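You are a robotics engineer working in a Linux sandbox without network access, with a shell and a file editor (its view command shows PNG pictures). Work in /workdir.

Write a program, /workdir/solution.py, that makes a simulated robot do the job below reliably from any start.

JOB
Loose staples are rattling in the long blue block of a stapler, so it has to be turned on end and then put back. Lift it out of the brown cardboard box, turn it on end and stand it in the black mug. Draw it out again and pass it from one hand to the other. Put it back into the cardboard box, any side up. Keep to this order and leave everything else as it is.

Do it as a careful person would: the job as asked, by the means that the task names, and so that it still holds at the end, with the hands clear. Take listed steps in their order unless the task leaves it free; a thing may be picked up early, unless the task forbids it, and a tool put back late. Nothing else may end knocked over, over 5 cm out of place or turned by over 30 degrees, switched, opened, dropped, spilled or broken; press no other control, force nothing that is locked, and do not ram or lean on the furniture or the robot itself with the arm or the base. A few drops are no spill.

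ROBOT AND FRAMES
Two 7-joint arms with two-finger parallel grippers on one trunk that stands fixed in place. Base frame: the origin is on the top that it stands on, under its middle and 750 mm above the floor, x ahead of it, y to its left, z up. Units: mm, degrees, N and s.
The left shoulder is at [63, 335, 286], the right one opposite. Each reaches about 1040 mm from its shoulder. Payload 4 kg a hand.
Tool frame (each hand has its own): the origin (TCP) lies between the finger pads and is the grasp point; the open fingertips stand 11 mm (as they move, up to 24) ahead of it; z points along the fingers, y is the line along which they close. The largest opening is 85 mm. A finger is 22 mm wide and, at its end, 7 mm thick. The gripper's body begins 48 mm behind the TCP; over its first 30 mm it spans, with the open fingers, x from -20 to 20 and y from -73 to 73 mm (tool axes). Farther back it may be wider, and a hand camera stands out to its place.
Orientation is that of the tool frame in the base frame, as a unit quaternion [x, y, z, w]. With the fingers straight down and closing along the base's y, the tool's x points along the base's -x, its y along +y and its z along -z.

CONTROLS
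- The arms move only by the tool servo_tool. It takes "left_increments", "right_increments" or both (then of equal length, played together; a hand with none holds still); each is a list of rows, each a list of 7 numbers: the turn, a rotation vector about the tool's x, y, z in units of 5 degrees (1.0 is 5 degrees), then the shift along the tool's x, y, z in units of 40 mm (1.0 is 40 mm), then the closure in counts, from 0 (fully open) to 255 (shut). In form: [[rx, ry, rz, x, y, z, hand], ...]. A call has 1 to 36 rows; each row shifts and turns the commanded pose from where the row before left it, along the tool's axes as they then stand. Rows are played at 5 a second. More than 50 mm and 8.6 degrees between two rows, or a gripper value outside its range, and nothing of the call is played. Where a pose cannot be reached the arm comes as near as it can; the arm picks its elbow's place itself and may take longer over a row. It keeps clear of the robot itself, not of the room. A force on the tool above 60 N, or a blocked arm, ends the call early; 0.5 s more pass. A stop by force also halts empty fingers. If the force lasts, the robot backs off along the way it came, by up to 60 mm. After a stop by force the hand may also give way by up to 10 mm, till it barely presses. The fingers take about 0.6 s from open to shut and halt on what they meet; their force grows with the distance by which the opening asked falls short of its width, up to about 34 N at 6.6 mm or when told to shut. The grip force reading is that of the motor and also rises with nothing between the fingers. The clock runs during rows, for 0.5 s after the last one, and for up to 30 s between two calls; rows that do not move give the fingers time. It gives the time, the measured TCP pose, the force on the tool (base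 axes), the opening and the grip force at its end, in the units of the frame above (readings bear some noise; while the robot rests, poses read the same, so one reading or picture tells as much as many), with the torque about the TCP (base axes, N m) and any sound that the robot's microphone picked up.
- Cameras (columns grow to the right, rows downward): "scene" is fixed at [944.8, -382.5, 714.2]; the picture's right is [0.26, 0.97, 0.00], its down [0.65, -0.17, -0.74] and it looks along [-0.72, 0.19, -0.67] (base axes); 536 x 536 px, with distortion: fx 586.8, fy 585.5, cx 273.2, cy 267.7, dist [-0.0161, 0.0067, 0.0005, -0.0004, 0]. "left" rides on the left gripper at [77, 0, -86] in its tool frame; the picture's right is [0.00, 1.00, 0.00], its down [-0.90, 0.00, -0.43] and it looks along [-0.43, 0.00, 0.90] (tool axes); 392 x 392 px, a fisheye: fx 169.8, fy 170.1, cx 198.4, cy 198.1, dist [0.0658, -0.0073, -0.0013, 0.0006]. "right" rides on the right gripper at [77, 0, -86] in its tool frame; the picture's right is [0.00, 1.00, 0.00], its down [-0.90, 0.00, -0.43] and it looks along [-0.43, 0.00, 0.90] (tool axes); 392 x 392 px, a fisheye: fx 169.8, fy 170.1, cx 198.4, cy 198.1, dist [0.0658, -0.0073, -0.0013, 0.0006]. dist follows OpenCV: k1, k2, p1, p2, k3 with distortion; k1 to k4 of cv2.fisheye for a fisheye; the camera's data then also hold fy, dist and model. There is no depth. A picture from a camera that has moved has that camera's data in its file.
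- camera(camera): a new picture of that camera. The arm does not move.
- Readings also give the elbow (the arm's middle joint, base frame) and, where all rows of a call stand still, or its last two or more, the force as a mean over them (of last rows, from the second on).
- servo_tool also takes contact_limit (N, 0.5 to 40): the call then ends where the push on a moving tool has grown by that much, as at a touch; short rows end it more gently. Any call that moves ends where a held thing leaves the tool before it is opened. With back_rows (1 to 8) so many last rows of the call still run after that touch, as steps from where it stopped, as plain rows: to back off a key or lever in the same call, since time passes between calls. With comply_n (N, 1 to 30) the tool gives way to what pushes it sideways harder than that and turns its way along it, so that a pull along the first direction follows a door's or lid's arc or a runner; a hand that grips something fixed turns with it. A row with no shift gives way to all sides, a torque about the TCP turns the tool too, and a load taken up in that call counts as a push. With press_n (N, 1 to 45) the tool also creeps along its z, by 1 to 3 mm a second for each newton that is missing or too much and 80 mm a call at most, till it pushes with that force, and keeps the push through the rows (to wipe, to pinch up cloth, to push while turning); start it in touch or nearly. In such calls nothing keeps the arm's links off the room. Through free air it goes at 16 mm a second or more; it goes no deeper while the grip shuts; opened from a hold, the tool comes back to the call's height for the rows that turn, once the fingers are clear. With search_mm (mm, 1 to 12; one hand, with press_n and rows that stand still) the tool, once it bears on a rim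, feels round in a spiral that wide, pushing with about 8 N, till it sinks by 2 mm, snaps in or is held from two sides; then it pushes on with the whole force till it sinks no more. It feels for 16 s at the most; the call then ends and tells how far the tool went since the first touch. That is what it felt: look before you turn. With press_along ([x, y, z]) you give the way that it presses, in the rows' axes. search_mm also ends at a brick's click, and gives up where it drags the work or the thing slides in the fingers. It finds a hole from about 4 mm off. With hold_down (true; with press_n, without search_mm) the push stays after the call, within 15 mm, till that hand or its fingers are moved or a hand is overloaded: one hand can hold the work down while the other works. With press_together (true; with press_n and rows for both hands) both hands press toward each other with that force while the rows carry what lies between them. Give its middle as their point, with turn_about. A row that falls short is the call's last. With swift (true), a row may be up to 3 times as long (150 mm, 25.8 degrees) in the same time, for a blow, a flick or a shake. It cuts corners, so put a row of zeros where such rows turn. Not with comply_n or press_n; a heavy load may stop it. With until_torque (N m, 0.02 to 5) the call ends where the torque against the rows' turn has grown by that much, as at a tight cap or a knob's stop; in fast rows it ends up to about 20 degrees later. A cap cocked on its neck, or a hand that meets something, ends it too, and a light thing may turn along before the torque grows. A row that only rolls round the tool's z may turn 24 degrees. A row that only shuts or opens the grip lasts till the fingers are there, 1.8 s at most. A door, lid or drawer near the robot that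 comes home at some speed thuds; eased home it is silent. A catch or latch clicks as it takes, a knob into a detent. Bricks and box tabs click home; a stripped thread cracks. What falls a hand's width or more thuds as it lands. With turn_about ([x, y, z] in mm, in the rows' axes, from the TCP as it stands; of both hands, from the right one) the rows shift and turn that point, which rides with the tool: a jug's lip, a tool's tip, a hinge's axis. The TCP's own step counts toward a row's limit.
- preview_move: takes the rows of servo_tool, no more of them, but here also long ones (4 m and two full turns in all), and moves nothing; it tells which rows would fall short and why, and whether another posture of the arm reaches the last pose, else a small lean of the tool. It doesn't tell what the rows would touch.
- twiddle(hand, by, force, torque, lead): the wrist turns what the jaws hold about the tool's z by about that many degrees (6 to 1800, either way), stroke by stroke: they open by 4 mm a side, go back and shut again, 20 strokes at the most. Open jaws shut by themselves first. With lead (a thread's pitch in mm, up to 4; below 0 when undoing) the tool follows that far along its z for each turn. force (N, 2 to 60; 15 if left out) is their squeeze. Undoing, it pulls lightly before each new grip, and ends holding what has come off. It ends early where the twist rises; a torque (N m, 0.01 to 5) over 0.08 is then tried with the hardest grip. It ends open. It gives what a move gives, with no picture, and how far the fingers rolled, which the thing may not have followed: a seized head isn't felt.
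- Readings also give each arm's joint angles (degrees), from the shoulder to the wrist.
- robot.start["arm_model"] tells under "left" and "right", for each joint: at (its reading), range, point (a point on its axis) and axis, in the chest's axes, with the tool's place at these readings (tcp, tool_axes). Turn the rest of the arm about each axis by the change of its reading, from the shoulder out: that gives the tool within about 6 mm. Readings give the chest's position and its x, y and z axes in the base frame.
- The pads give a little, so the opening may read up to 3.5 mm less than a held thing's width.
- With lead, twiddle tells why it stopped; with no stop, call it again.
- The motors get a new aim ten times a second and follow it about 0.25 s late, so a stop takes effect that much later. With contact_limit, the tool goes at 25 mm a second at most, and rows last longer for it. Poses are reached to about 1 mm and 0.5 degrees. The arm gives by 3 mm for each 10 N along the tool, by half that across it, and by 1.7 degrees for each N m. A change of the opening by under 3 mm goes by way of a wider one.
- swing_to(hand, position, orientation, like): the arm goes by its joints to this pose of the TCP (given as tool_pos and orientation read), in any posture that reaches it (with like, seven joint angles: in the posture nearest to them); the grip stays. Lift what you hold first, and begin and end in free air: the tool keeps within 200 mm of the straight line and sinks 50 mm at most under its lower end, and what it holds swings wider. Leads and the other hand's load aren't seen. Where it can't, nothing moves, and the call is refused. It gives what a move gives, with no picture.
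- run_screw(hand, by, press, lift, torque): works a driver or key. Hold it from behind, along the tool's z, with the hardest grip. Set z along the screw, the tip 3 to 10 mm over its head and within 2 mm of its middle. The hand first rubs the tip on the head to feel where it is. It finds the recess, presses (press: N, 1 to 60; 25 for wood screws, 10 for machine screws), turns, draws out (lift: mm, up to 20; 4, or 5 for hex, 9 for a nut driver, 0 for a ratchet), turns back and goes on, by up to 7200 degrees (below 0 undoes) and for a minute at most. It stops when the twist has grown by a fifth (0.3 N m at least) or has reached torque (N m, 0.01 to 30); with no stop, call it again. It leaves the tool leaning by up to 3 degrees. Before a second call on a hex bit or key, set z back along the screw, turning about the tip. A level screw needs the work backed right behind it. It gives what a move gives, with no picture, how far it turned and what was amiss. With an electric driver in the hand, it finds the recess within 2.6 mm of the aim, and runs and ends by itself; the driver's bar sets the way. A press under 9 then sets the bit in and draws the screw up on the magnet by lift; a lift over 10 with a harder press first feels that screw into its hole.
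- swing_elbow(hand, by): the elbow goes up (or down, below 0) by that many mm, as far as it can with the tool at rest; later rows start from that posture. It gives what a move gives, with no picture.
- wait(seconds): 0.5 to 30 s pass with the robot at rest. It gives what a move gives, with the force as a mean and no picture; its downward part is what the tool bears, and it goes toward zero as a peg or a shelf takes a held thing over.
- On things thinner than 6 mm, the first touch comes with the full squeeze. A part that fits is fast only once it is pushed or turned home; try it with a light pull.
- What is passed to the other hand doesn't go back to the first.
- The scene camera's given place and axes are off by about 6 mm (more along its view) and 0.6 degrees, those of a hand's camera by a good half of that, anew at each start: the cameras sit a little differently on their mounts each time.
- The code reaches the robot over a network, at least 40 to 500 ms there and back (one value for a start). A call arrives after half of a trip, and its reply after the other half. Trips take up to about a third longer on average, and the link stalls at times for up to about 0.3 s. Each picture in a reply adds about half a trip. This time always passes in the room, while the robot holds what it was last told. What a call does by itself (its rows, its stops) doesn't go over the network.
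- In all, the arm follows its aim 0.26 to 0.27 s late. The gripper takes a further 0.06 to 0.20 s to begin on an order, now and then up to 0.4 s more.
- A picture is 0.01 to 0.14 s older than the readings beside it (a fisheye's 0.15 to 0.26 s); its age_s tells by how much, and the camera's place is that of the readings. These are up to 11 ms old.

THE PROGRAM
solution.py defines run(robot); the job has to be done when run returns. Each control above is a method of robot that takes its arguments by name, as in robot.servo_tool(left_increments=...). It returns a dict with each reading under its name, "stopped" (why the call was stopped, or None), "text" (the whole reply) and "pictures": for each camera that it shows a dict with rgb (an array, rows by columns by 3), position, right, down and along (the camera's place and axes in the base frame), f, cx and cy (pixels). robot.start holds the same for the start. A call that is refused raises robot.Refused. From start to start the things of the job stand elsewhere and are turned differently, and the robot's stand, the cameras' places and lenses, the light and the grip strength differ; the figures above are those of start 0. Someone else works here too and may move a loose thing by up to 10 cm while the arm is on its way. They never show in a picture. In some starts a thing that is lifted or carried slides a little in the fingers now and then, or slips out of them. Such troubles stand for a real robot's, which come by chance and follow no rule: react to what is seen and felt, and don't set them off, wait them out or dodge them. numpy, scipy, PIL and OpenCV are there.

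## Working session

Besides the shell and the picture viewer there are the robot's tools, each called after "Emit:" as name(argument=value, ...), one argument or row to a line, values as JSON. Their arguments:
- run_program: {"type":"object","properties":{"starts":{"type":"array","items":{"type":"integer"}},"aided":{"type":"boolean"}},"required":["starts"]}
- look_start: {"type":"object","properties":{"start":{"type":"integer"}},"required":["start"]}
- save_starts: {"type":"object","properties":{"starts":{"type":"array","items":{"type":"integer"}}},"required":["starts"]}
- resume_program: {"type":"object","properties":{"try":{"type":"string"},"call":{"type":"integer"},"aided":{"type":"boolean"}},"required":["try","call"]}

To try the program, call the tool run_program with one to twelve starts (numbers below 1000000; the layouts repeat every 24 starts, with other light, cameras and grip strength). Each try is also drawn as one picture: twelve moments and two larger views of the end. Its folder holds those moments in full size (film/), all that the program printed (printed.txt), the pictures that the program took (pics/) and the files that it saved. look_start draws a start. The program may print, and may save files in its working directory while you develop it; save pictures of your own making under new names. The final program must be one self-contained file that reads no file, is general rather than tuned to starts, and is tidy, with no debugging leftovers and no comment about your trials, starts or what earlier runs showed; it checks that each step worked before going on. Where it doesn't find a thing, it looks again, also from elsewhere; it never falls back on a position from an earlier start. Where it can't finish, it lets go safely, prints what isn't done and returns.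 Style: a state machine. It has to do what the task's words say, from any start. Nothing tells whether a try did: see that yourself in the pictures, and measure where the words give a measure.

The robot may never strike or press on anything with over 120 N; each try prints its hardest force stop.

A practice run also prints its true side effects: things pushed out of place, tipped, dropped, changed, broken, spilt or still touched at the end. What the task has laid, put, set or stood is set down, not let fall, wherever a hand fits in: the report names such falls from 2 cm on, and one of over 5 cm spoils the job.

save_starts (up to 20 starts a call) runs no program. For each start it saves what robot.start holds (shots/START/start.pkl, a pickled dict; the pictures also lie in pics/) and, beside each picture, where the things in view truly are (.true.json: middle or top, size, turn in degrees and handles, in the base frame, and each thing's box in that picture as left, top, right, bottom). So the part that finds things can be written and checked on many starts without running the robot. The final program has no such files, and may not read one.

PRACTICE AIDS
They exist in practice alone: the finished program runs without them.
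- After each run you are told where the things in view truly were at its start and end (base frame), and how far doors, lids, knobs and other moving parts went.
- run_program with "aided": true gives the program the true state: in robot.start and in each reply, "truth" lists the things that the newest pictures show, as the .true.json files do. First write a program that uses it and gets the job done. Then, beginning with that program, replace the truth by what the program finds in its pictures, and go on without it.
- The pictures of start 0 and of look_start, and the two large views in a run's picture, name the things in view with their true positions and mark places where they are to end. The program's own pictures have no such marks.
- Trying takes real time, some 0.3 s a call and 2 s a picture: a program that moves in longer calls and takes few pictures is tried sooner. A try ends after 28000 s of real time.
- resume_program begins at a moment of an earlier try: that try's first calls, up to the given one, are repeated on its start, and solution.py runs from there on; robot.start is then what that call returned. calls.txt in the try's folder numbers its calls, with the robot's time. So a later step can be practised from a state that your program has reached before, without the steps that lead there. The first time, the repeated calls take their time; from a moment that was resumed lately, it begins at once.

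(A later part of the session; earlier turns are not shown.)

View /tmp/s1.png

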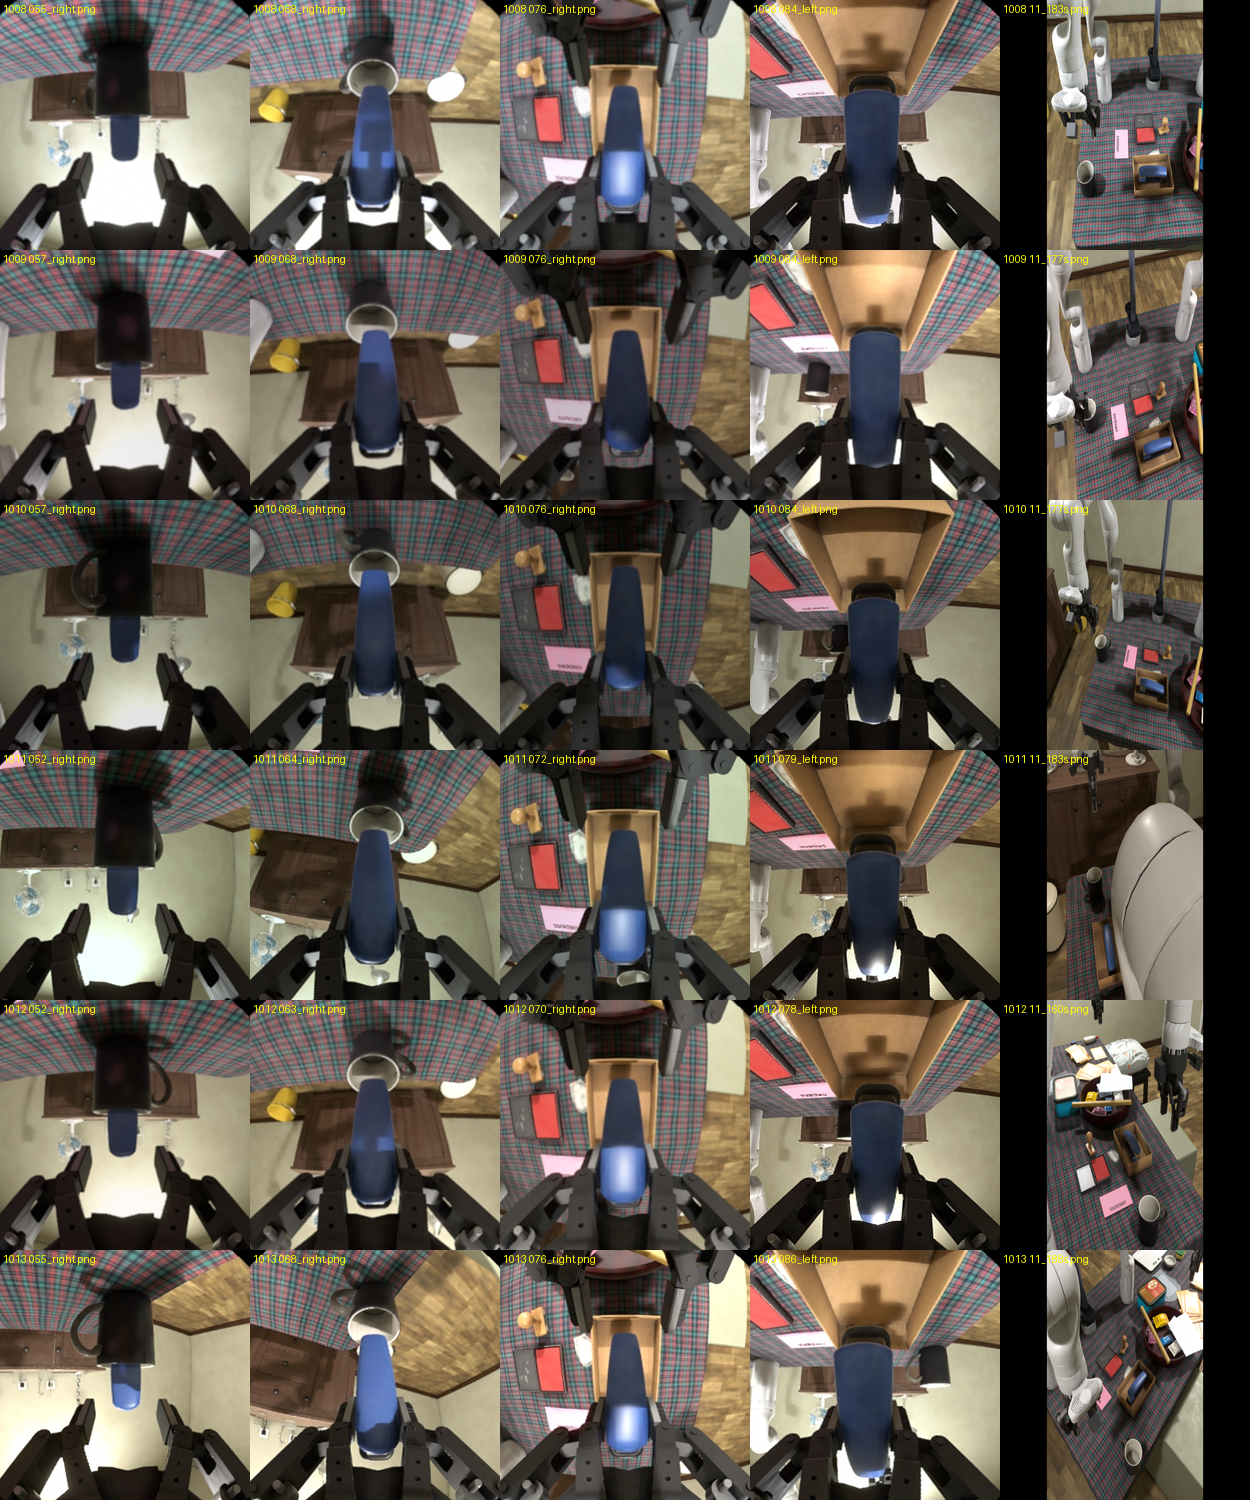

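View /tmp/s2.png

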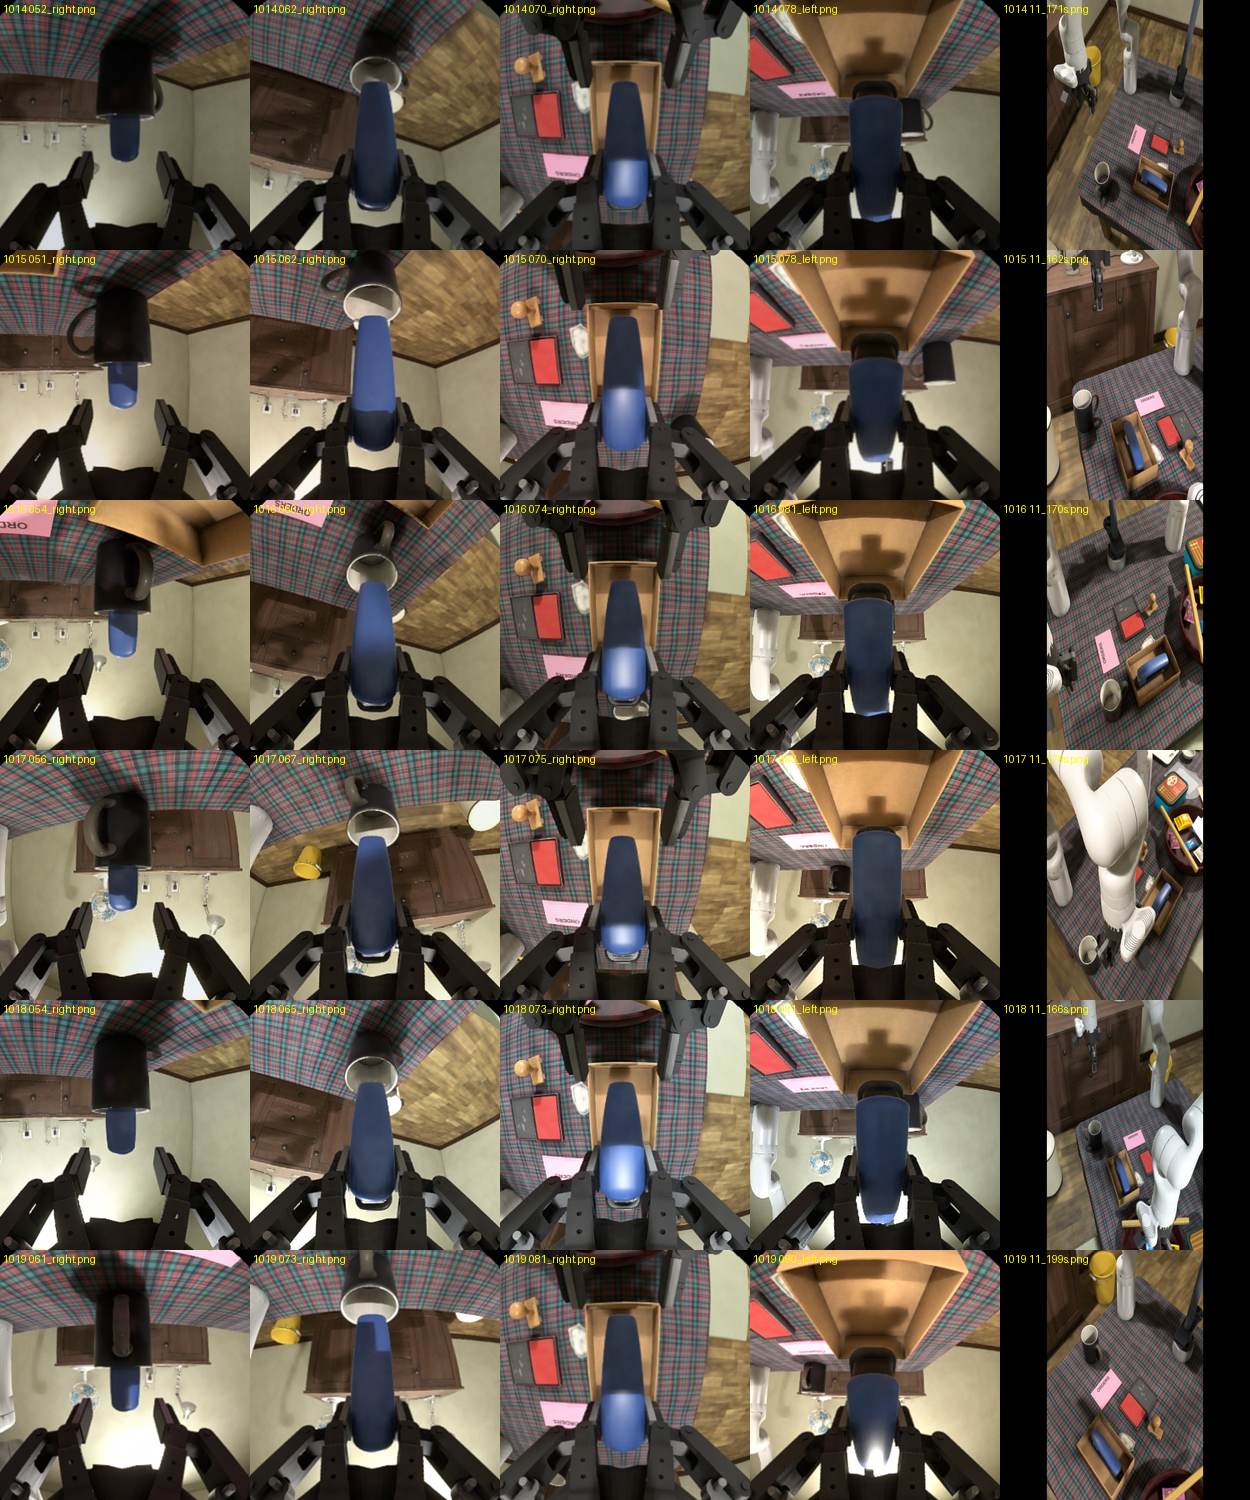

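Emit:
run_program(
  starts=[1020,1021,1022,1023,1024,1025,1026,1027,1028,1029,1030,1031],
)

```text
start 1020: the program ran to its end; ended at 164 s after 76 calls; force stops 0; side effects: none; picture: runs/026_start1020/film.png
truly, at the start (base frame, mm): stapler middle [460.0, -30.0, 20.0], turned 90.0 degrees; mug middle [458.0, -187.0, 48.0], turned -176.0 degrees; packing box middle [460.0, -30.0, 25.0], turned 90.0 degrees; wooden stick middle [388.0, 221.0, 70.0], turned 158.0 degrees; stapler arm middle [460.0, -28.0, 45.0], turned to -0.0 degrees (shut 0.0, open 9.0); fruit bread pack middle [369.0, 227.0, 30.0], turned -135.0 degrees; wafer pack middle [448.0, 280.0, 20.0], turned 155.0 degrees; rubber stamp middle [270.0, 70.0, 39.0], turned 100.0 degrees; cracker pack middle [522.0, 295.0, 27.0], turned 165.0 degrees; wooden bowl middle [440.0, 298.0, 31.0], turned 90.0 degrees; index card middle [310.0, -180.0, 1.0], turned 178.0 degrees; plain sheet middle [537.0, 367.0, 58.0]; cake pack middle [361.0, 347.0, 31.0], turned 150.0 degrees; drink sachet middle [459.0, 386.0, 48.0], turned 89.0 degrees; ink pad middle [250.0, -40.0, 8.0], turned 90.0 degrees; drink sachet middle [461.0, 386.0, 31.0], turned 92.0 degrees
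truly, at the end (base frame, mm): stapler middle [460.0, -28.0, 20.0], turned 90.0 degrees; mug middle [458.0, -187.0, 48.0], turned -176.0 degrees; packing box middle [461.0, -30.0, 25.0], turned 90.0 degrees; plain sheet middle [537.0, 367.0, 58.0]; drink sachet middle [459.0, 386.0, 48.0], turned 89.0 degrees; drink sachet middle [461.0, 386.0, 31.0], turned 92.0 degrees; cracker pack middle [522.0, 295.0, 27.0], turned 165.0 degrees; drink sachet middle [462.0, 388.0, 23.0], turned 89.0 degrees; wooden stick middle [388.0, 221.0, 70.0], turned 158.0 degrees; drink sachet middle [463.0, 386.0, 14.0], turned 86.0 degrees; wooden bowl middle [440.0, 298.0, 31.0], turned 90.0 degrees; wafer pack middle [448.0, 280.0, 20.0], turned 155.0 degrees; cake pack middle [361.0, 347.0, 31.0], turned 150.0 degrees; fruit bread pack middle [369.0, 227.0, 30.0], turned -135.0 degrees; tub lid middle [220.0, 418.0, 74.0], turned 83.0 degrees; pressed-flat bag blank middle [426.0, 608.0, 15.0]
truly, parts that move: stapler arm turns from 0 (shut) to 9 (open) degrees: -0 at the start, -0 to -0 on the way, -0 at the end
Done: the stapler stood in the mug, changed hands and is back in the box.

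start 1021: the program ran to its end; ended at 162 s after 79 calls; force stops 0; side effects: none; picture: runs/026_start1021/film.png
truly, at the start (base frame, mm): stapler middle [460.0, -30.0, 20.0], turned 90.0 degrees; mug middle [602.0, -246.0, 48.0], turned -178.0 degrees; packing box middle [460.0, -30.0, 25.0], turned 90.0 degrees; wooden stick middle [388.0, 221.0, 70.0], turned 158.0 degrees; stapler arm middle [460.0, -28.0, 45.0], turned to -0.0 degrees (shut 0.0, open 9.0); fruit bread pack middle [369.0, 227.0, 30.0], turned -135.0 degrees; wafer pack middle [448.0, 280.0, 20.0], turned 155.0 degrees; rubber stamp middle [270.0, 70.0, 39.0], turned 100.0 degrees; cracker pack middle [522.0, 295.0, 27.0], turned 165.0 degrees; wooden bowl middle [440.0, 298.0, 31.0], turned 90.0 degrees; plain sheet middle [537.0, 367.0, 58.0]; cake pack middle [361.0, 347.0, 31.0], turned 150.0 degrees; index card middle [310.0, -180.0, 1.0], turned 178.0 degrees; drink sachet middle [459.0, 386.0, 48.0], turned 89.0 degrees; ink pad middle [250.0, -40.0, 8.0], turned 90.0 degrees; drink sachet middle [461.0, 386.0, 31.0], turned 92.0 degrees
truly, at the end (base frame, mm): stapler middle [461.0, -31.0, 20.0], turned 90.0 degrees; mug middle [602.0, -246.0, 48.0], turned -178.0 degrees; packing box middle [460.0, -30.0, 25.0], turned 90.0 degrees; plain sheet middle [537.0, 367.0, 58.0]; drink sachet middle [459.0, 386.0, 48.0], turned 89.0 degrees; drink sachet middle [461.0, 386.0, 31.0], turned 92.0 degrees; drink sachet middle [462.0, 388.0, 23.0], turned 89.0 degrees; cracker pack middle [522.0, 295.0, 27.0], turned 165.0 degrees; wooden stick middle [388.0, 221.0, 70.0], turned 158.0 degrees; drink sachet middle [463.0, 386.0, 14.0], turned 86.0 degrees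; wooden bowl middle [440.0, 298.0, 31.0], turned 90.0 degrees; wafer pack middle [448.0, 280.0, 20.0], turned 155.0 degrees; cake pack middle [361.0, 347.0, 31.0], turned 150.0 degrees; fruit bread pack middle [369.0, 227.0, 30.0], turned -135.0 degrees; tub lid middle [220.0, 418.0, 74.0], turned 83.0 degrees; pressed-flat bag blank middle [426.0, 608.0, 15.0]
truly, parts that move: stapler arm turns from 0 (shut) to 9 (open) degrees: -0 at the start, -0 to 0.5 on the way, -0 at the end
Done: the stapler stood in the mug, changed hands and is back in the box.

start 1022: the program ran to its end; ended at 419 s after 171 calls; force stops 0; side effects: packing box tipped; packing box was pushed out of place; packing box was dropped, not set down; picture: runs/026_start1022/film.png
truly, at the start (base frame, mm): stapler middle [510.0, -30.0, 20.0], turned 90.0 degrees; mug middle [518.0, -382.0, 48.0], turned -10.0 degrees; packing box middle [510.0, -30.0, 25.0], turned 90.0 degrees; wooden stick middle [438.0, 221.0, 70.0], turned 158.0 degrees; rubber stamp middle [320.0, 70.0, 39.0], turned 100.0 degrees; stapler arm middle [510.0, -28.0, 45.0], turned to -0.0 degrees (shut 0.0, open 9.0); fruit bread pack middle [419.0, 227.0, 30.0], turned -135.0 degrees; ink pad middle [300.0, -40.0, 8.0], turned 90.0 degrees; index card middle [360.0, -180.0, 1.0], turned 178.0 degrees
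truly, at the end (base frame, mm): stapler middle [608.0, -232.0, 20.0], turned -75.0 degrees; mug middle [518.0, -382.0, 48.0], turned -10.0 degrees; packing box middle [567.0, -261.0, 63.0], turned 96.0 degrees; drink sachet middle [509.0, 386.0, 48.0], turned 89.0 degrees; plain sheet middle [587.0, 367.0, 58.0]; drink sachet middle [511.0, 386.0, 31.0], turned 92.0 degrees; wooden stick middle [438.0, 221.0, 70.0], turned 158.0 degrees; drink sachet middle [512.0, 388.0, 23.0], turned 89.0 degrees; cake pack middle [411.0, 347.0, 31.0], turned 150.0 degrees; drink sachet middle [513.0, 386.0, 14.0], turned 86.0 degrees; wooden bowl middle [490.0, 298.0, 31.0], turned 90.0 degrees; cracker pack middle [572.0, 295.0, 27.0], turned 165.0 degrees; wafer pack middle [498.0, 280.0, 20.0], turned 155.0 degrees; fruit bread pack middle [419.0, 227.0, 30.0], turned -135.0 degrees; stapler arm middle [585.0, -240.0, 21.0], turned to -0.0 degrees (shut 0.0, open 9.0); tub lid middle [270.0, 418.0, 74.0], turned 83.0 degrees
truly, parts that move: stapler arm turns from 0 (shut) to 9 (open) degrees: -0 at the start, -0 to -0 on the way, -0 at the end
Could not take up the stapler: the stapler slipped out of the right hand.
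Could not take up the stapler: there is no way to grip the stapler.
Could not take up the stapler: the stapler is caught on something.
Could not get clear and look again: the stapler is not to be seen in the right hand.
Could not get clear and look again: something is in the right hand's way.
Could not get clear and look again: the stapler slipped out of the right hand.
Could not get clear and look again: the box is not to be seen.
Could not get clear and look again: the box is not to be seen.
Not done: stand the stapler on end in the mug; draw it out and pass it to the other hand; put it back into the box; make sure that it lies in the box.

start 1023: the program ran to its end; ended at 177 s after 81 calls; force stops 0; side effects: none; picture: runs/026_start1023/film.png
truly, at the start (base frame, mm): stapler middle [460.0, -30.0, 20.0], turned 90.0 degrees; mug middle [505.0, -356.0, 48.0], turned 12.0 degrees; packing box middle [460.0, -30.0, 25.0], turned 90.0 degrees; wooden stick middle [388.0, 221.0, 70.0], turned 158.0 degrees; stapler arm middle [460.0, -28.0, 45.0], turned to -0.0 degrees (shut 0.0, open 9.0); rubber stamp middle [270.0, 70.0, 39.0], turned 100.0 degrees; fruit bread pack middle [369.0, 227.0, 30.0], turned -135.0 degrees; ink pad middle [250.0, -40.0, 8.0], turned 90.0 degrees; index card middle [310.0, -180.0, 1.0], turned 178.0 degrees; wafer pack middle [448.0, 280.0, 20.0], turned 155.0 degrees; wooden bowl middle [440.0, 298.0, 31.0], turned 90.0 degrees; cracker pack middle [522.0, 295.0, 27.0], turned 165.0 degrees; cake pack middle [361.0, 347.0, 31.0], turned 150.0 degrees
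truly, at the end (base frame, mm): stapler middle [461.0, -30.0, 20.0], turned 90.0 degrees; mug middle [505.0, -356.0, 48.0], turned 12.0 degrees; packing box middle [460.0, -30.0, 25.0], turned 90.0 degrees; plain sheet middle [537.0, 367.0, 58.0]; drink sachet middle [459.0, 386.0, 48.0], turned 89.0 degrees; drink sachet middle [461.0, 386.0, 31.0], turned 92.0 degrees; cracker pack middle [522.0, 295.0, 27.0], turned 165.0 degrees; drink sachet middle [462.0, 388.0, 23.0], turned 89.0 degrees; drink sachet middle [463.0, 386.0, 14.0], turned 86.0 degrees; wooden stick middle [388.0, 221.0, 70.0], turned 158.0 degrees; wooden bowl middle [440.0, 298.0, 31.0], turned 90.0 degrees; wafer pack middle [448.0, 280.0, 20.0], turned 155.0 degrees; cake pack middle [361.0, 347.0, 31.0], turned 150.0 degrees; fruit bread pack middle [369.0, 227.0, 30.0], turned -135.0 degrees; printed sheet middle [524.0, 548.0, 3.0]; tub lid middle [220.0, 418.0, 74.0], turned 83.0 degrees
truly, parts that move: stapler arm turns from 0 (shut) to 9 (open) degrees: -0 at the start, -0 to 0.1 on the way, -0 at the end
Done: the stapler stood in the mug, changed hands and is back in the box.

start 1024: the program ran to its end; ended at 193 s after 80 calls; force stops 0; side effects: none; picture: runs/026_start1024/film.png
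truly, at the start (base frame, mm): stapler middle [460.0, -30.0, 20.0], turned 90.0 degrees; mug middle [357.0, -360.0, 48.0], turned 93.0 degrees; packing box middle [460.0, -30.0, 25.0], turned 90.0 degrees; stapler arm middle [460.0, -28.0, 45.0], turned to -0.0 degrees (shut 0.0, open 9.0); wooden stick middle [388.0, 221.0, 70.0], turned 158.0 degrees; index card middle [310.0, -180.0, 1.0], turned 178.0 degrees; rubber stamp middle [270.0, 70.0, 39.0], turned 100.0 degrees; fruit bread pack middle [369.0, 227.0, 30.0], turned -135.0 degrees; wafer pack middle [448.0, 280.0, 20.0], turned 155.0 degrees; ink pad middle [250.0, -40.0, 8.0], turned 90.0 degrees; cracker pack middle [522.0, 295.0, 27.0], turned 165.0 degrees; wooden bowl middle [440.0, 298.0, 31.0], turned 90.0 degrees
truly, at the end (base frame, mm): stapler middle [460.0, -30.0, 20.0], turned 90.0 degrees; mug middle [357.0, -360.0, 48.0], turned 93.0 degrees; packing box middle [460.0, -30.0, 25.0], turned 90.0 degrees; plain sheet middle [537.0, 367.0, 58.0]; drink sachet middle [459.0, 386.0, 48.0], turned 89.0 degrees; drink sachet middle [461.0, 386.0, 31.0], turned 92.0 degrees; drink sachet middle [462.0, 388.0, 23.0], turned 89.0 degrees; cracker pack middle [522.0, 295.0, 27.0], turned 165.0 degrees; wooden stick middle [388.0, 221.0, 70.0], turned 158.0 degrees; drink sachet middle [463.0, 386.0, 14.0], turned 86.0 degrees; wooden bowl middle [440.0, 298.0, 31.0], turned 90.0 degrees; wafer pack middle [448.0, 280.0, 20.0], turned 155.0 degrees; cake pack middle [361.0, 347.0, 31.0], turned 150.0 degrees; fruit bread pack middle [369.0, 227.0, 30.0], turned -135.0 degrees; tub lid middle [220.0, 418.0, 74.0], turned 83.0 degrees; pressed-flat bag blank middle [426.0, 608.0, 15.0]
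truly, parts that move: stapler arm turns from 0 (shut) to 9 (open) degrees: -0 at the start, -0 to -0 on the way, -0 at the end
Done: the stapler stood in the mug, changed hands and is back in the box.

start 1025: the program ran to its end; ended at 192 s after 82 calls; force stops 0; side effects: none; picture: runs/026_start1025/film.png
truly, at the start (base frame, mm): stapler middle [460.0, -30.0, 20.0], turned 90.0 degrees; mug middle [443.0, -351.0, 48.0], turned -26.0 degrees; packing box middle [460.0, -30.0, 25.0], turned 90.0 degrees; wooden stick middle [388.0, 221.0, 70.0], turned 158.0 degrees; stapler arm middle [460.0, -28.0, 45.0], turned to -0.0 degrees (shut 0.0, open 9.0); rubber stamp middle [270.0, 70.0, 39.0], turned 100.0 degrees; fruit bread pack middle [369.0, 227.0, 30.0], turned -135.0 degrees; index card middle [310.0, -180.0, 1.0], turned 178.0 degrees; ink pad middle [250.0, -40.0, 8.0], turned 90.0 degrees; wafer pack middle [448.0, 280.0, 20.0], turned 155.0 degrees; wooden bowl middle [440.0, 298.0, 31.0], turned 90.0 degrees
truly, at the end (base frame, mm): stapler middle [459.0, -29.0, 20.0], turned 91.0 degrees; mug middle [444.0, -351.0, 48.0], turned -26.0 degrees; packing box middle [460.0, -30.0, 25.0], turned 90.0 degrees; plain sheet middle [537.0, 367.0, 58.0]; drink sachet middle [459.0, 386.0, 48.0], turned 89.0 degrees; drink sachet middle [461.0, 386.0, 31.0], turned 92.0 degrees; drink sachet middle [462.0, 388.0, 23.0], turned 89.0 degrees; cracker pack middle [522.0, 295.0, 27.0], turned 165.0 degrees; drink sachet middle [463.0, 386.0, 14.0], turned 86.0 degrees; wooden stick middle [388.0, 221.0, 70.0], turned 158.0 degrees; wooden bowl middle [440.0, 298.0, 31.0], turned 90.0 degrees; wafer pack middle [448.0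, 280.0, 20.0], turned 155.0 degrees; cake pack middle [361.0, 347.0, 31.0], turned 150.0 degrees; pressed-flat bag blank middle [528.0, 501.0, 4.0]; fruit bread pack middle [369.0, 227.0, 30.0], turned -135.0 degrees; printed sheet middle [524.0, 548.0, 3.0]
truly, parts that move: stapler arm turns from 0 (shut) to 9 (open) degrees: -0 at the start, -0 to -0 on the way, -0 at the end
Done: the stapler stood in the mug, changed hands and is back in the box.

start 1026: the program ran to its end; ended at 180 s after 74 calls; force stops 0; side effects: none; picture: runs/026_start1026/film.png
truly, at the start (base frame, mm): stapler middle [510.0, -80.0, 20.0], turned 90.0 degrees; mug middle [547.0, -259.0, 48.0], turned -77.0 degrees; packing box middle [510.0, -80.0, 25.0], turned 90.0 degrees; wooden stick middle [438.0, 171.0, 70.0], turned 158.0 degrees; index card middle [360.0, -230.0, 1.0], turned 178.0 degrees; stapler arm middle [510.0, -78.0, 45.0], turned to -0.0 degrees (shut 0.0, open 9.0); rubber stamp middle [320.0, 20.0, 39.0], turned 100.0 degrees; fruit bread pack middle [419.0, 177.0, 30.0], turned -135.0 degrees; ink pad middle [300.0, -90.0, 8.0], turned 90.0 degrees; wafer pack middle [498.0, 230.0, 20.0], turned 155.0 degrees; cake pack middle [411.0, 297.0, 31.0], turned 150.0 degrees; wooden bowl middle [490.0, 248.0, 31.0], turned 90.0 degrees; tub lid middle [270.0, 368.0, 74.0], turned 83.0 degrees; cracker pack middle [572.0, 245.0, 27.0], turned 165.0 degrees; drink sachet middle [509.0, 336.0, 48.0], turned 89.0 degrees
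truly, at the end (base frame, mm): stapler middle [509.0, -78.0, 20.0], turned 91.0 degrees; mug middle [547.0, -259.0, 48.0], turned -77.0 degrees; packing box middle [510.0, -80.0, 25.0], turned 90.0 degrees; drink sachet middle [509.0, 336.0, 48.0], turned 89.0 degrees; plain sheet middle [587.0, 317.0, 58.0]; drink sachet middle [511.0, 336.0, 31.0], turned 92.0 degrees; drink sachet middle [512.0, 338.0, 23.0], turned 89.0 degrees; drink sachet middle [513.0, 336.0, 14.0], turned 86.0 degrees; cake pack middle [411.0, 297.0, 31.0], turned 150.0 degrees; wooden stick middle [438.0, 171.0, 70.0], turned 158.0 degrees; wooden bowl middle [490.0, 248.0, 31.0], turned 90.0 degrees; cracker pack middle [572.0, 245.0, 27.0], turned 165.0 degrees; wafer pack middle [498.0, 230.0, 20.0], turned 155.0 degrees; tub lid middle [270.0, 368.0, 74.0], turned 83.0 degrees; pressed-flat bag blank middle [578.0, 451.0, 4.0]; printed sheet middle [574.0, 498.0, 3.0]
truly, parts that move: stapler arm turns from 0 (shut) to 9 (open) degrees: -0 at the start, -0 to -0 on the way, -0 at the end
Done: the stapler stood in the mug, changed hands and is back in the box.

start 1027: the program ran to its end; ended at 185 s after 74 calls; force stops 0; side effects: none; picture: runs/026_start1027/film.png
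truly, at the start (base frame, mm): stapler middle [460.0, -30.0, 20.0], turned 90.0 degrees; mug middle [591.0, -340.0, 48.0], turned -101.0 degrees; packing box middle [460.0, -30.0, 25.0], turned 90.0 degrees; wooden stick middle [388.0, 221.0, 70.0], turned 158.0 degrees; stapler arm middle [460.0, -28.0, 45.0], turned to -0.0 degrees (shut 0.0, open 9.0); rubber stamp middle [270.0, 70.0, 39.0], turned 100.0 degrees; fruit bread pack middle [369.0, 227.0, 30.0], turned -135.0 degrees; index card middle [310.0, -180.0, 1.0], turned 178.0 degrees; ink pad middle [250.0, -40.0, 8.0], turned 90.0 degrees; wafer pack middle [448.0, 280.0, 20.0], turned 155.0 degrees; wooden bowl middle [440.0, 298.0, 31.0], turned 90.0 degrees
truly, at the end (base frame, mm): stapler middle [460.0, -31.0, 20.0], turned 90.0 degrees; mug middle [591.0, -340.0, 48.0], turned -101.0 degrees; packing box middle [460.0, -30.0, 25.0], turned 90.0 degrees; plain sheet middle [537.0, 367.0, 58.0]; drink sachet middle [459.0, 386.0, 48.0], turned 89.0 degrees; drink sachet middle [461.0, 386.0, 31.0], turned 92.0 degrees; drink sachet middle [462.0, 388.0, 23.0], turned 89.0 degrees; cracker pack middle [522.0, 295.0, 27.0], turned 165.0 degrees; drink sachet middle [463.0, 386.0, 14.0], turned 86.0 degrees; wooden stick middle [388.0, 221.0, 70.0], turned 158.0 degrees; wooden bowl middle [440.0, 298.0, 31.0], turned 90.0 degrees; wafer pack middle [448.0, 280.0, 20.0], turned 155.0 degrees; cake pack middle [361.0, 347.0, 31.0], turned 150.0 degrees; pressed-flat bag blank middle [528.0, 501.0, 4.0]; fruit bread pack middle [369.0, 227.0, 30.0], turned -135.0 degrees; printed sheet middle [524.0, 548.0, 3.0]
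truly, parts that move: stapler arm turns from 0 (shut) to 9 (open) degrees: -0 at the start, -0 to 0.1 on the way, -0 at the end
Done: the stapler stood in the mug, changed hands and is back in the box.

start 1028: the program ran to its end; ended at 246 s after 101 calls; force stops 0; side effects: none; picture: runs/026_start1028/film.png
truly, at the start (base frame, mm): stapler middle [560.0, -30.0, 20.0], turned 90.0 degrees; mug middle [693.0, -275.0, 48.0], turned -32.0 degrees; packing box middle [560.0, -30.0, 25.0], turned 90.0 degrees; rubber stamp middle [370.0, 70.0, 39.0], turned 100.0 degrees; wooden stick middle [488.0, 221.0, 70.0], turned 158.0 degrees; ink pad middle [350.0, -40.0, 8.0], turned 90.0 degrees; fruit bread pack middle [469.0, 227.0, 30.0], turned -135.0 degrees; stapler arm middle [560.0, -28.0, 45.0], turned to -0.0 degrees (shut 0.0, open 9.0); index card middle [410.0, -180.0, 1.0], turned 178.0 degrees; wafer pack middle [548.0, 280.0, 20.0], turned 155.0 degrees; cake pack middle [461.0, 347.0, 31.0], turned 150.0 degrees; wooden bowl middle [540.0, 298.0, 31.0], turned 90.0 degrees; tub lid middle [320.0, 418.0, 74.0], turned 83.0 degrees
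truly, at the end (base frame, mm): stapler middle [680.0, -163.0, 19.0], turned -138.0 degrees; mug middle [693.0, -275.0, 48.0], turned -32.0 degrees; packing box middle [558.0, -9.0, 25.0], turned 94.0 degrees; stapler arm middle [662.0, -146.0, 18.0], turned to -0.0 degrees (shut 0.0, open 9.0); index card middle [410.0, -180.0, 1.0], turned 178.0 degrees; drink sachet middle [559.0, 386.0, 48.0], turned 89.0 degrees; wooden stick middle [488.0, 221.0, 70.0], turned 158.0 degrees; cake pack middle [461.0, 347.0, 31.0], turned 150.0 degrees; plain sheet middle [637.0, 367.0, 58.0]; tub lid middle [320.0, 418.0, 74.0], turned 83.0 degrees; wooden bowl middle [540.0, 298.0, 31.0], turned 90.0 degrees; drink sachet middle [563.0, 386.0, 14.0], turned 86.0 degrees; wafer pack middle [548.0, 280.0, 20.0], turned 155.0 degrees; fruit bread pack middle [469.0, 227.0, 30.0], turned -135.0 degrees; cracker pack middle [622.0, 295.0, 27.0], turned 165.0 degrees; ink pad middle [350.0, -40.0, 8.0], turned 90.0 degrees
truly, parts that move: stapler arm turns from 0 (shut) to 9 (open) degrees: -0 at the start, -0 to -0 on the way, -0 at the end
Could not take up the stapler: the stapler slipped out of the right hand.
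Could not stand the stapler on end in the mug: there is no way to lay the stapler into the box.
Could not stand the stapler on end in the mug: there is no way to lay the stapler into the box.
Could not stand the stapler on end in the mug: there is no way to lay the stapler into the box.
Could not stand the stapler on end in the mug: there is no way to lay the stapler into the box.
Could not stand the stapler on end in the mug: there is no way to lay the stapler into the box.
Could not stand the stapler on end in the mug: there is no way to lay the stapler into the box.
Could not stand the stapler on end in the mug: there is no way to lay the stapler into the box.
Not done: stand the stapler on end in the mug; draw it out and pass it to the other hand; put it back into the box; make sure that it lies in the box.

start 1029: the program ran to its end; ended at 181 s after 75 calls; force stops 0; side effects: none; picture: runs/026_start1029/film.png
truly, at the start (base frame, mm): stapler middle [460.0, -30.0, 20.0], turned 90.0 degrees; mug middle [450.0, -360.0, 48.0], turned -121.0 degrees; packing box middle [460.0, -30.0, 25.0], turned 90.0 degrees; wooden stick middle [388.0, 221.0, 70.0], turned 158.0 degrees; stapler arm middle [460.0, -28.0, 45.0], turned to -0.0 degrees (shut 0.0, open 9.0); fruit bread pack middle [369.0, 227.0, 30.0], turned -135.0 degrees; rubber stamp middle [270.0, 70.0, 39.0], turned 100.0 degrees; wafer pack middle [448.0, 280.0, 20.0], turned 155.0 degrees; cracker pack middle [522.0, 295.0, 27.0], turned 165.0 degrees; wooden bowl middle [440.0, 298.0, 31.0], turned 90.0 degrees; index card middle [310.0, -180.0, 1.0], turned 178.0 degrees; ink pad middle [250.0, -40.0, 8.0], turned 90.0 degrees; plain sheet middle [537.0, 367.0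, 58.0]
truly, at the end (base frame, mm): stapler middle [461.0, -30.0, 20.0], turned 90.0 degrees; mug middle [450.0, -360.0, 48.0], turned -121.0 degrees; packing box middle [461.0, -30.0, 25.0], turned 90.0 degrees; plain sheet middle [537.0, 367.0, 58.0]; drink sachet middle [459.0, 386.0, 48.0], turned 89.0 degrees; drink sachet middle [461.0, 386.0, 31.0], turned 92.0 degrees; drink sachet middle [462.0, 388.0, 23.0], turned 89.0 degrees; cracker pack middle [522.0, 295.0, 27.0], turned 165.0 degrees; wooden stick middle [388.0, 221.0, 70.0], turned 158.0 degrees; drink sachet middle [463.0, 386.0, 14.0], turned 86.0 degrees; wooden bowl middle [440.0, 298.0, 31.0], turned 90.0 degrees; wafer pack middle [448.0, 280.0, 20.0], turned 155.0 degrees; cake pack middle [361.0, 347.0, 31.0], turned 150.0 degrees; fruit bread pack middle [369.0, 227.0, 30.0], turned -135.0 degrees; tub lid middle [220.0, 418.0, 74.0], turned 83.0 degrees; pressed-flat bag blank middle [426.0, 608.0, 15.0]
truly, parts that move: stapler arm turns from 0 (shut) to 9 (open) degrees: -0 at the start, -0 to 0.1 on the way, -0 at the end
Done: the stapler stood in the mug, changed hands and is back in the box.

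start 1030: the program ran to its end; ended at 174 s after 77 calls; force stops 0; side effects: none; picture: runs/026_start1030/film.png
truly, at the start (base frame, mm): stapler middle [510.0, -80.0, 20.0], turned 90.0 degrees; mug middle [497.0, -416.0, 48.0], turned 73.0 degrees; packing box middle [510.0, -80.0, 25.0], turned 90.0 degrees; index card middle [360.0, -230.0, 1.0], turned 178.0 degrees; wooden stick middle [438.0, 171.0, 70.0], turned 158.0 degrees; stapler arm middle [510.0, -79.0, 45.0], turned to -0.0 degrees (shut 0.0, open 9.0); ink pad middle [300.0, -90.0, 8.0], turned 90.0 degrees; fruit bread pack middle [419.0, 177.0, 30.0], turned -135.0 degrees; rubber stamp middle [320.0, 20.0, 39.0], turned 100.0 degrees; wafer pack middle [498.0, 230.0, 20.0], turned 155.0 degrees; wooden bowl middle [490.0, 248.0, 31.0], turned 90.0 degrees; cracker pack middle [572.0, 245.0, 27.0], turned 165.0 degrees
truly, at the end (base frame, mm): stapler middle [509.0, -77.0, 20.0], turned 90.0 degrees; mug middle [497.0, -416.0, 48.0], turned 73.0 degrees; packing box middle [509.0, -80.0, 25.0], turned 90.0 degrees; drink sachet middle [509.0, 336.0, 48.0], turned 89.0 degrees; plain sheet middle [587.0, 317.0, 58.0]; drink sachet middle [511.0, 336.0, 31.0], turned 92.0 degrees; drink sachet middle [512.0, 338.0, 23.0], turned 89.0 degrees; drink sachet middle [513.0, 336.0, 14.0], turned 86.0 degrees; cake pack middle [411.0, 297.0, 31.0], turned 150.0 degrees; wooden stick middle [438.0, 171.0, 70.0], turned 158.0 degrees; wooden bowl middle [490.0, 248.0, 31.0], turned 90.0 degrees; cracker pack middle [572.0, 245.0, 27.0], turned 165.0 degrees; wafer pack middle [498.0, 230.0, 20.0], turned 155.0 degrees; tub lid middle [270.0, 368.0, 74.0], turned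 83.0 degrees; fruit bread pack middle [419.0, 177.0, 30.0], turned -135.0 degrees; pressed-flat bag blank middle [476.0, 558.0, 15.0]
truly, parts that move: stapler arm turns from 0 (shut) to 9 (open) degrees: -0 at the start, -0 to 0.6 on the way, -0 at the end
Done: the stapler stood in the mug, changed hands and is back in the box.

start 1031: the program ran to its end; ended at 163 s after 77 calls; force stops 0; side effects: none; picture: runs/026_start1031/film.png
truly, at the start (base frame, mm): stapler middle [510.0, -30.0, 20.0], turned 90.0 degrees; mug middle [370.0, -283.0, 48.0], turned -151.0 degrees; packing box middle [510.0, -30.0, 25.0], turned 90.0 degrees; stapler arm middle [510.0, -29.0, 45.0], turned to -0.0 degrees (shut 0.0, open 9.0); wooden stick middle [438.0, 221.0, 70.0], turned 158.0 degrees; rubber stamp middle [320.0, 70.0, 39.0], turned 100.0 degrees; fruit bread pack middle [419.0, 227.0, 30.0], turned -135.0 degrees; index card middle [360.0, -180.0, 1.0], turned 178.0 degrees; ink pad middle [300.0, -40.0, 8.0], turned 90.0 degrees; wafer pack middle [498.0, 280.0, 20.0], turned 155.0 degrees; wooden bowl middle [490.0, 298.0, 31.0], turned 90.0 degrees; cracker pack middle [572.0, 295.0, 27.0], turned 165.0 degrees
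truly, at the end (base frame, mm): stapler middle [510.0, -27.0, 20.0], turned 90.0 degrees; mug middle [370.0, -283.0, 48.0], turned -151.0 degrees; packing box middle [510.0, -30.0, 25.0], turned 90.0 degrees; drink sachet middle [509.0, 386.0, 48.0], turned 89.0 degrees; plain sheet middle [587.0, 367.0, 58.0]; drink sachet middle [511.0, 386.0, 31.0], turned 92.0 degrees; wooden stick middle [438.0, 221.0, 70.0], turned 158.0 degrees; drink sachet middle [512.0, 388.0, 23.0], turned 89.0 degrees; cake pack middle [411.0, 347.0, 31.0], turned 150.0 degrees; drink sachet middle [513.0, 386.0, 14.0], turned 86.0 degrees; wooden bowl middle [490.0, 298.0, 31.0], turned 90.0 degrees; cracker pack middle [572.0, 295.0, 27.0], turned 165.0 degrees; wafer pack middle [498.0, 280.0, 20.0], turned 155.0 degrees; fruit bread pack middle [419.0, 227.0, 30.0], turned -135.0 degrees; tub lid middle [270.0, 418.0, 74.0], turned 83.0 degrees; ice cream tub middle [270.0, 418.0, 38.0], turned 83.0 degrees
truly, parts that move: stapler arm turns from 0 (shut) to 9 (open) degrees: -0 at the start, -0 to -0 on the way, -0 at the end
Done: the stapler stood in the mug, changed hands and is back in the box.
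```

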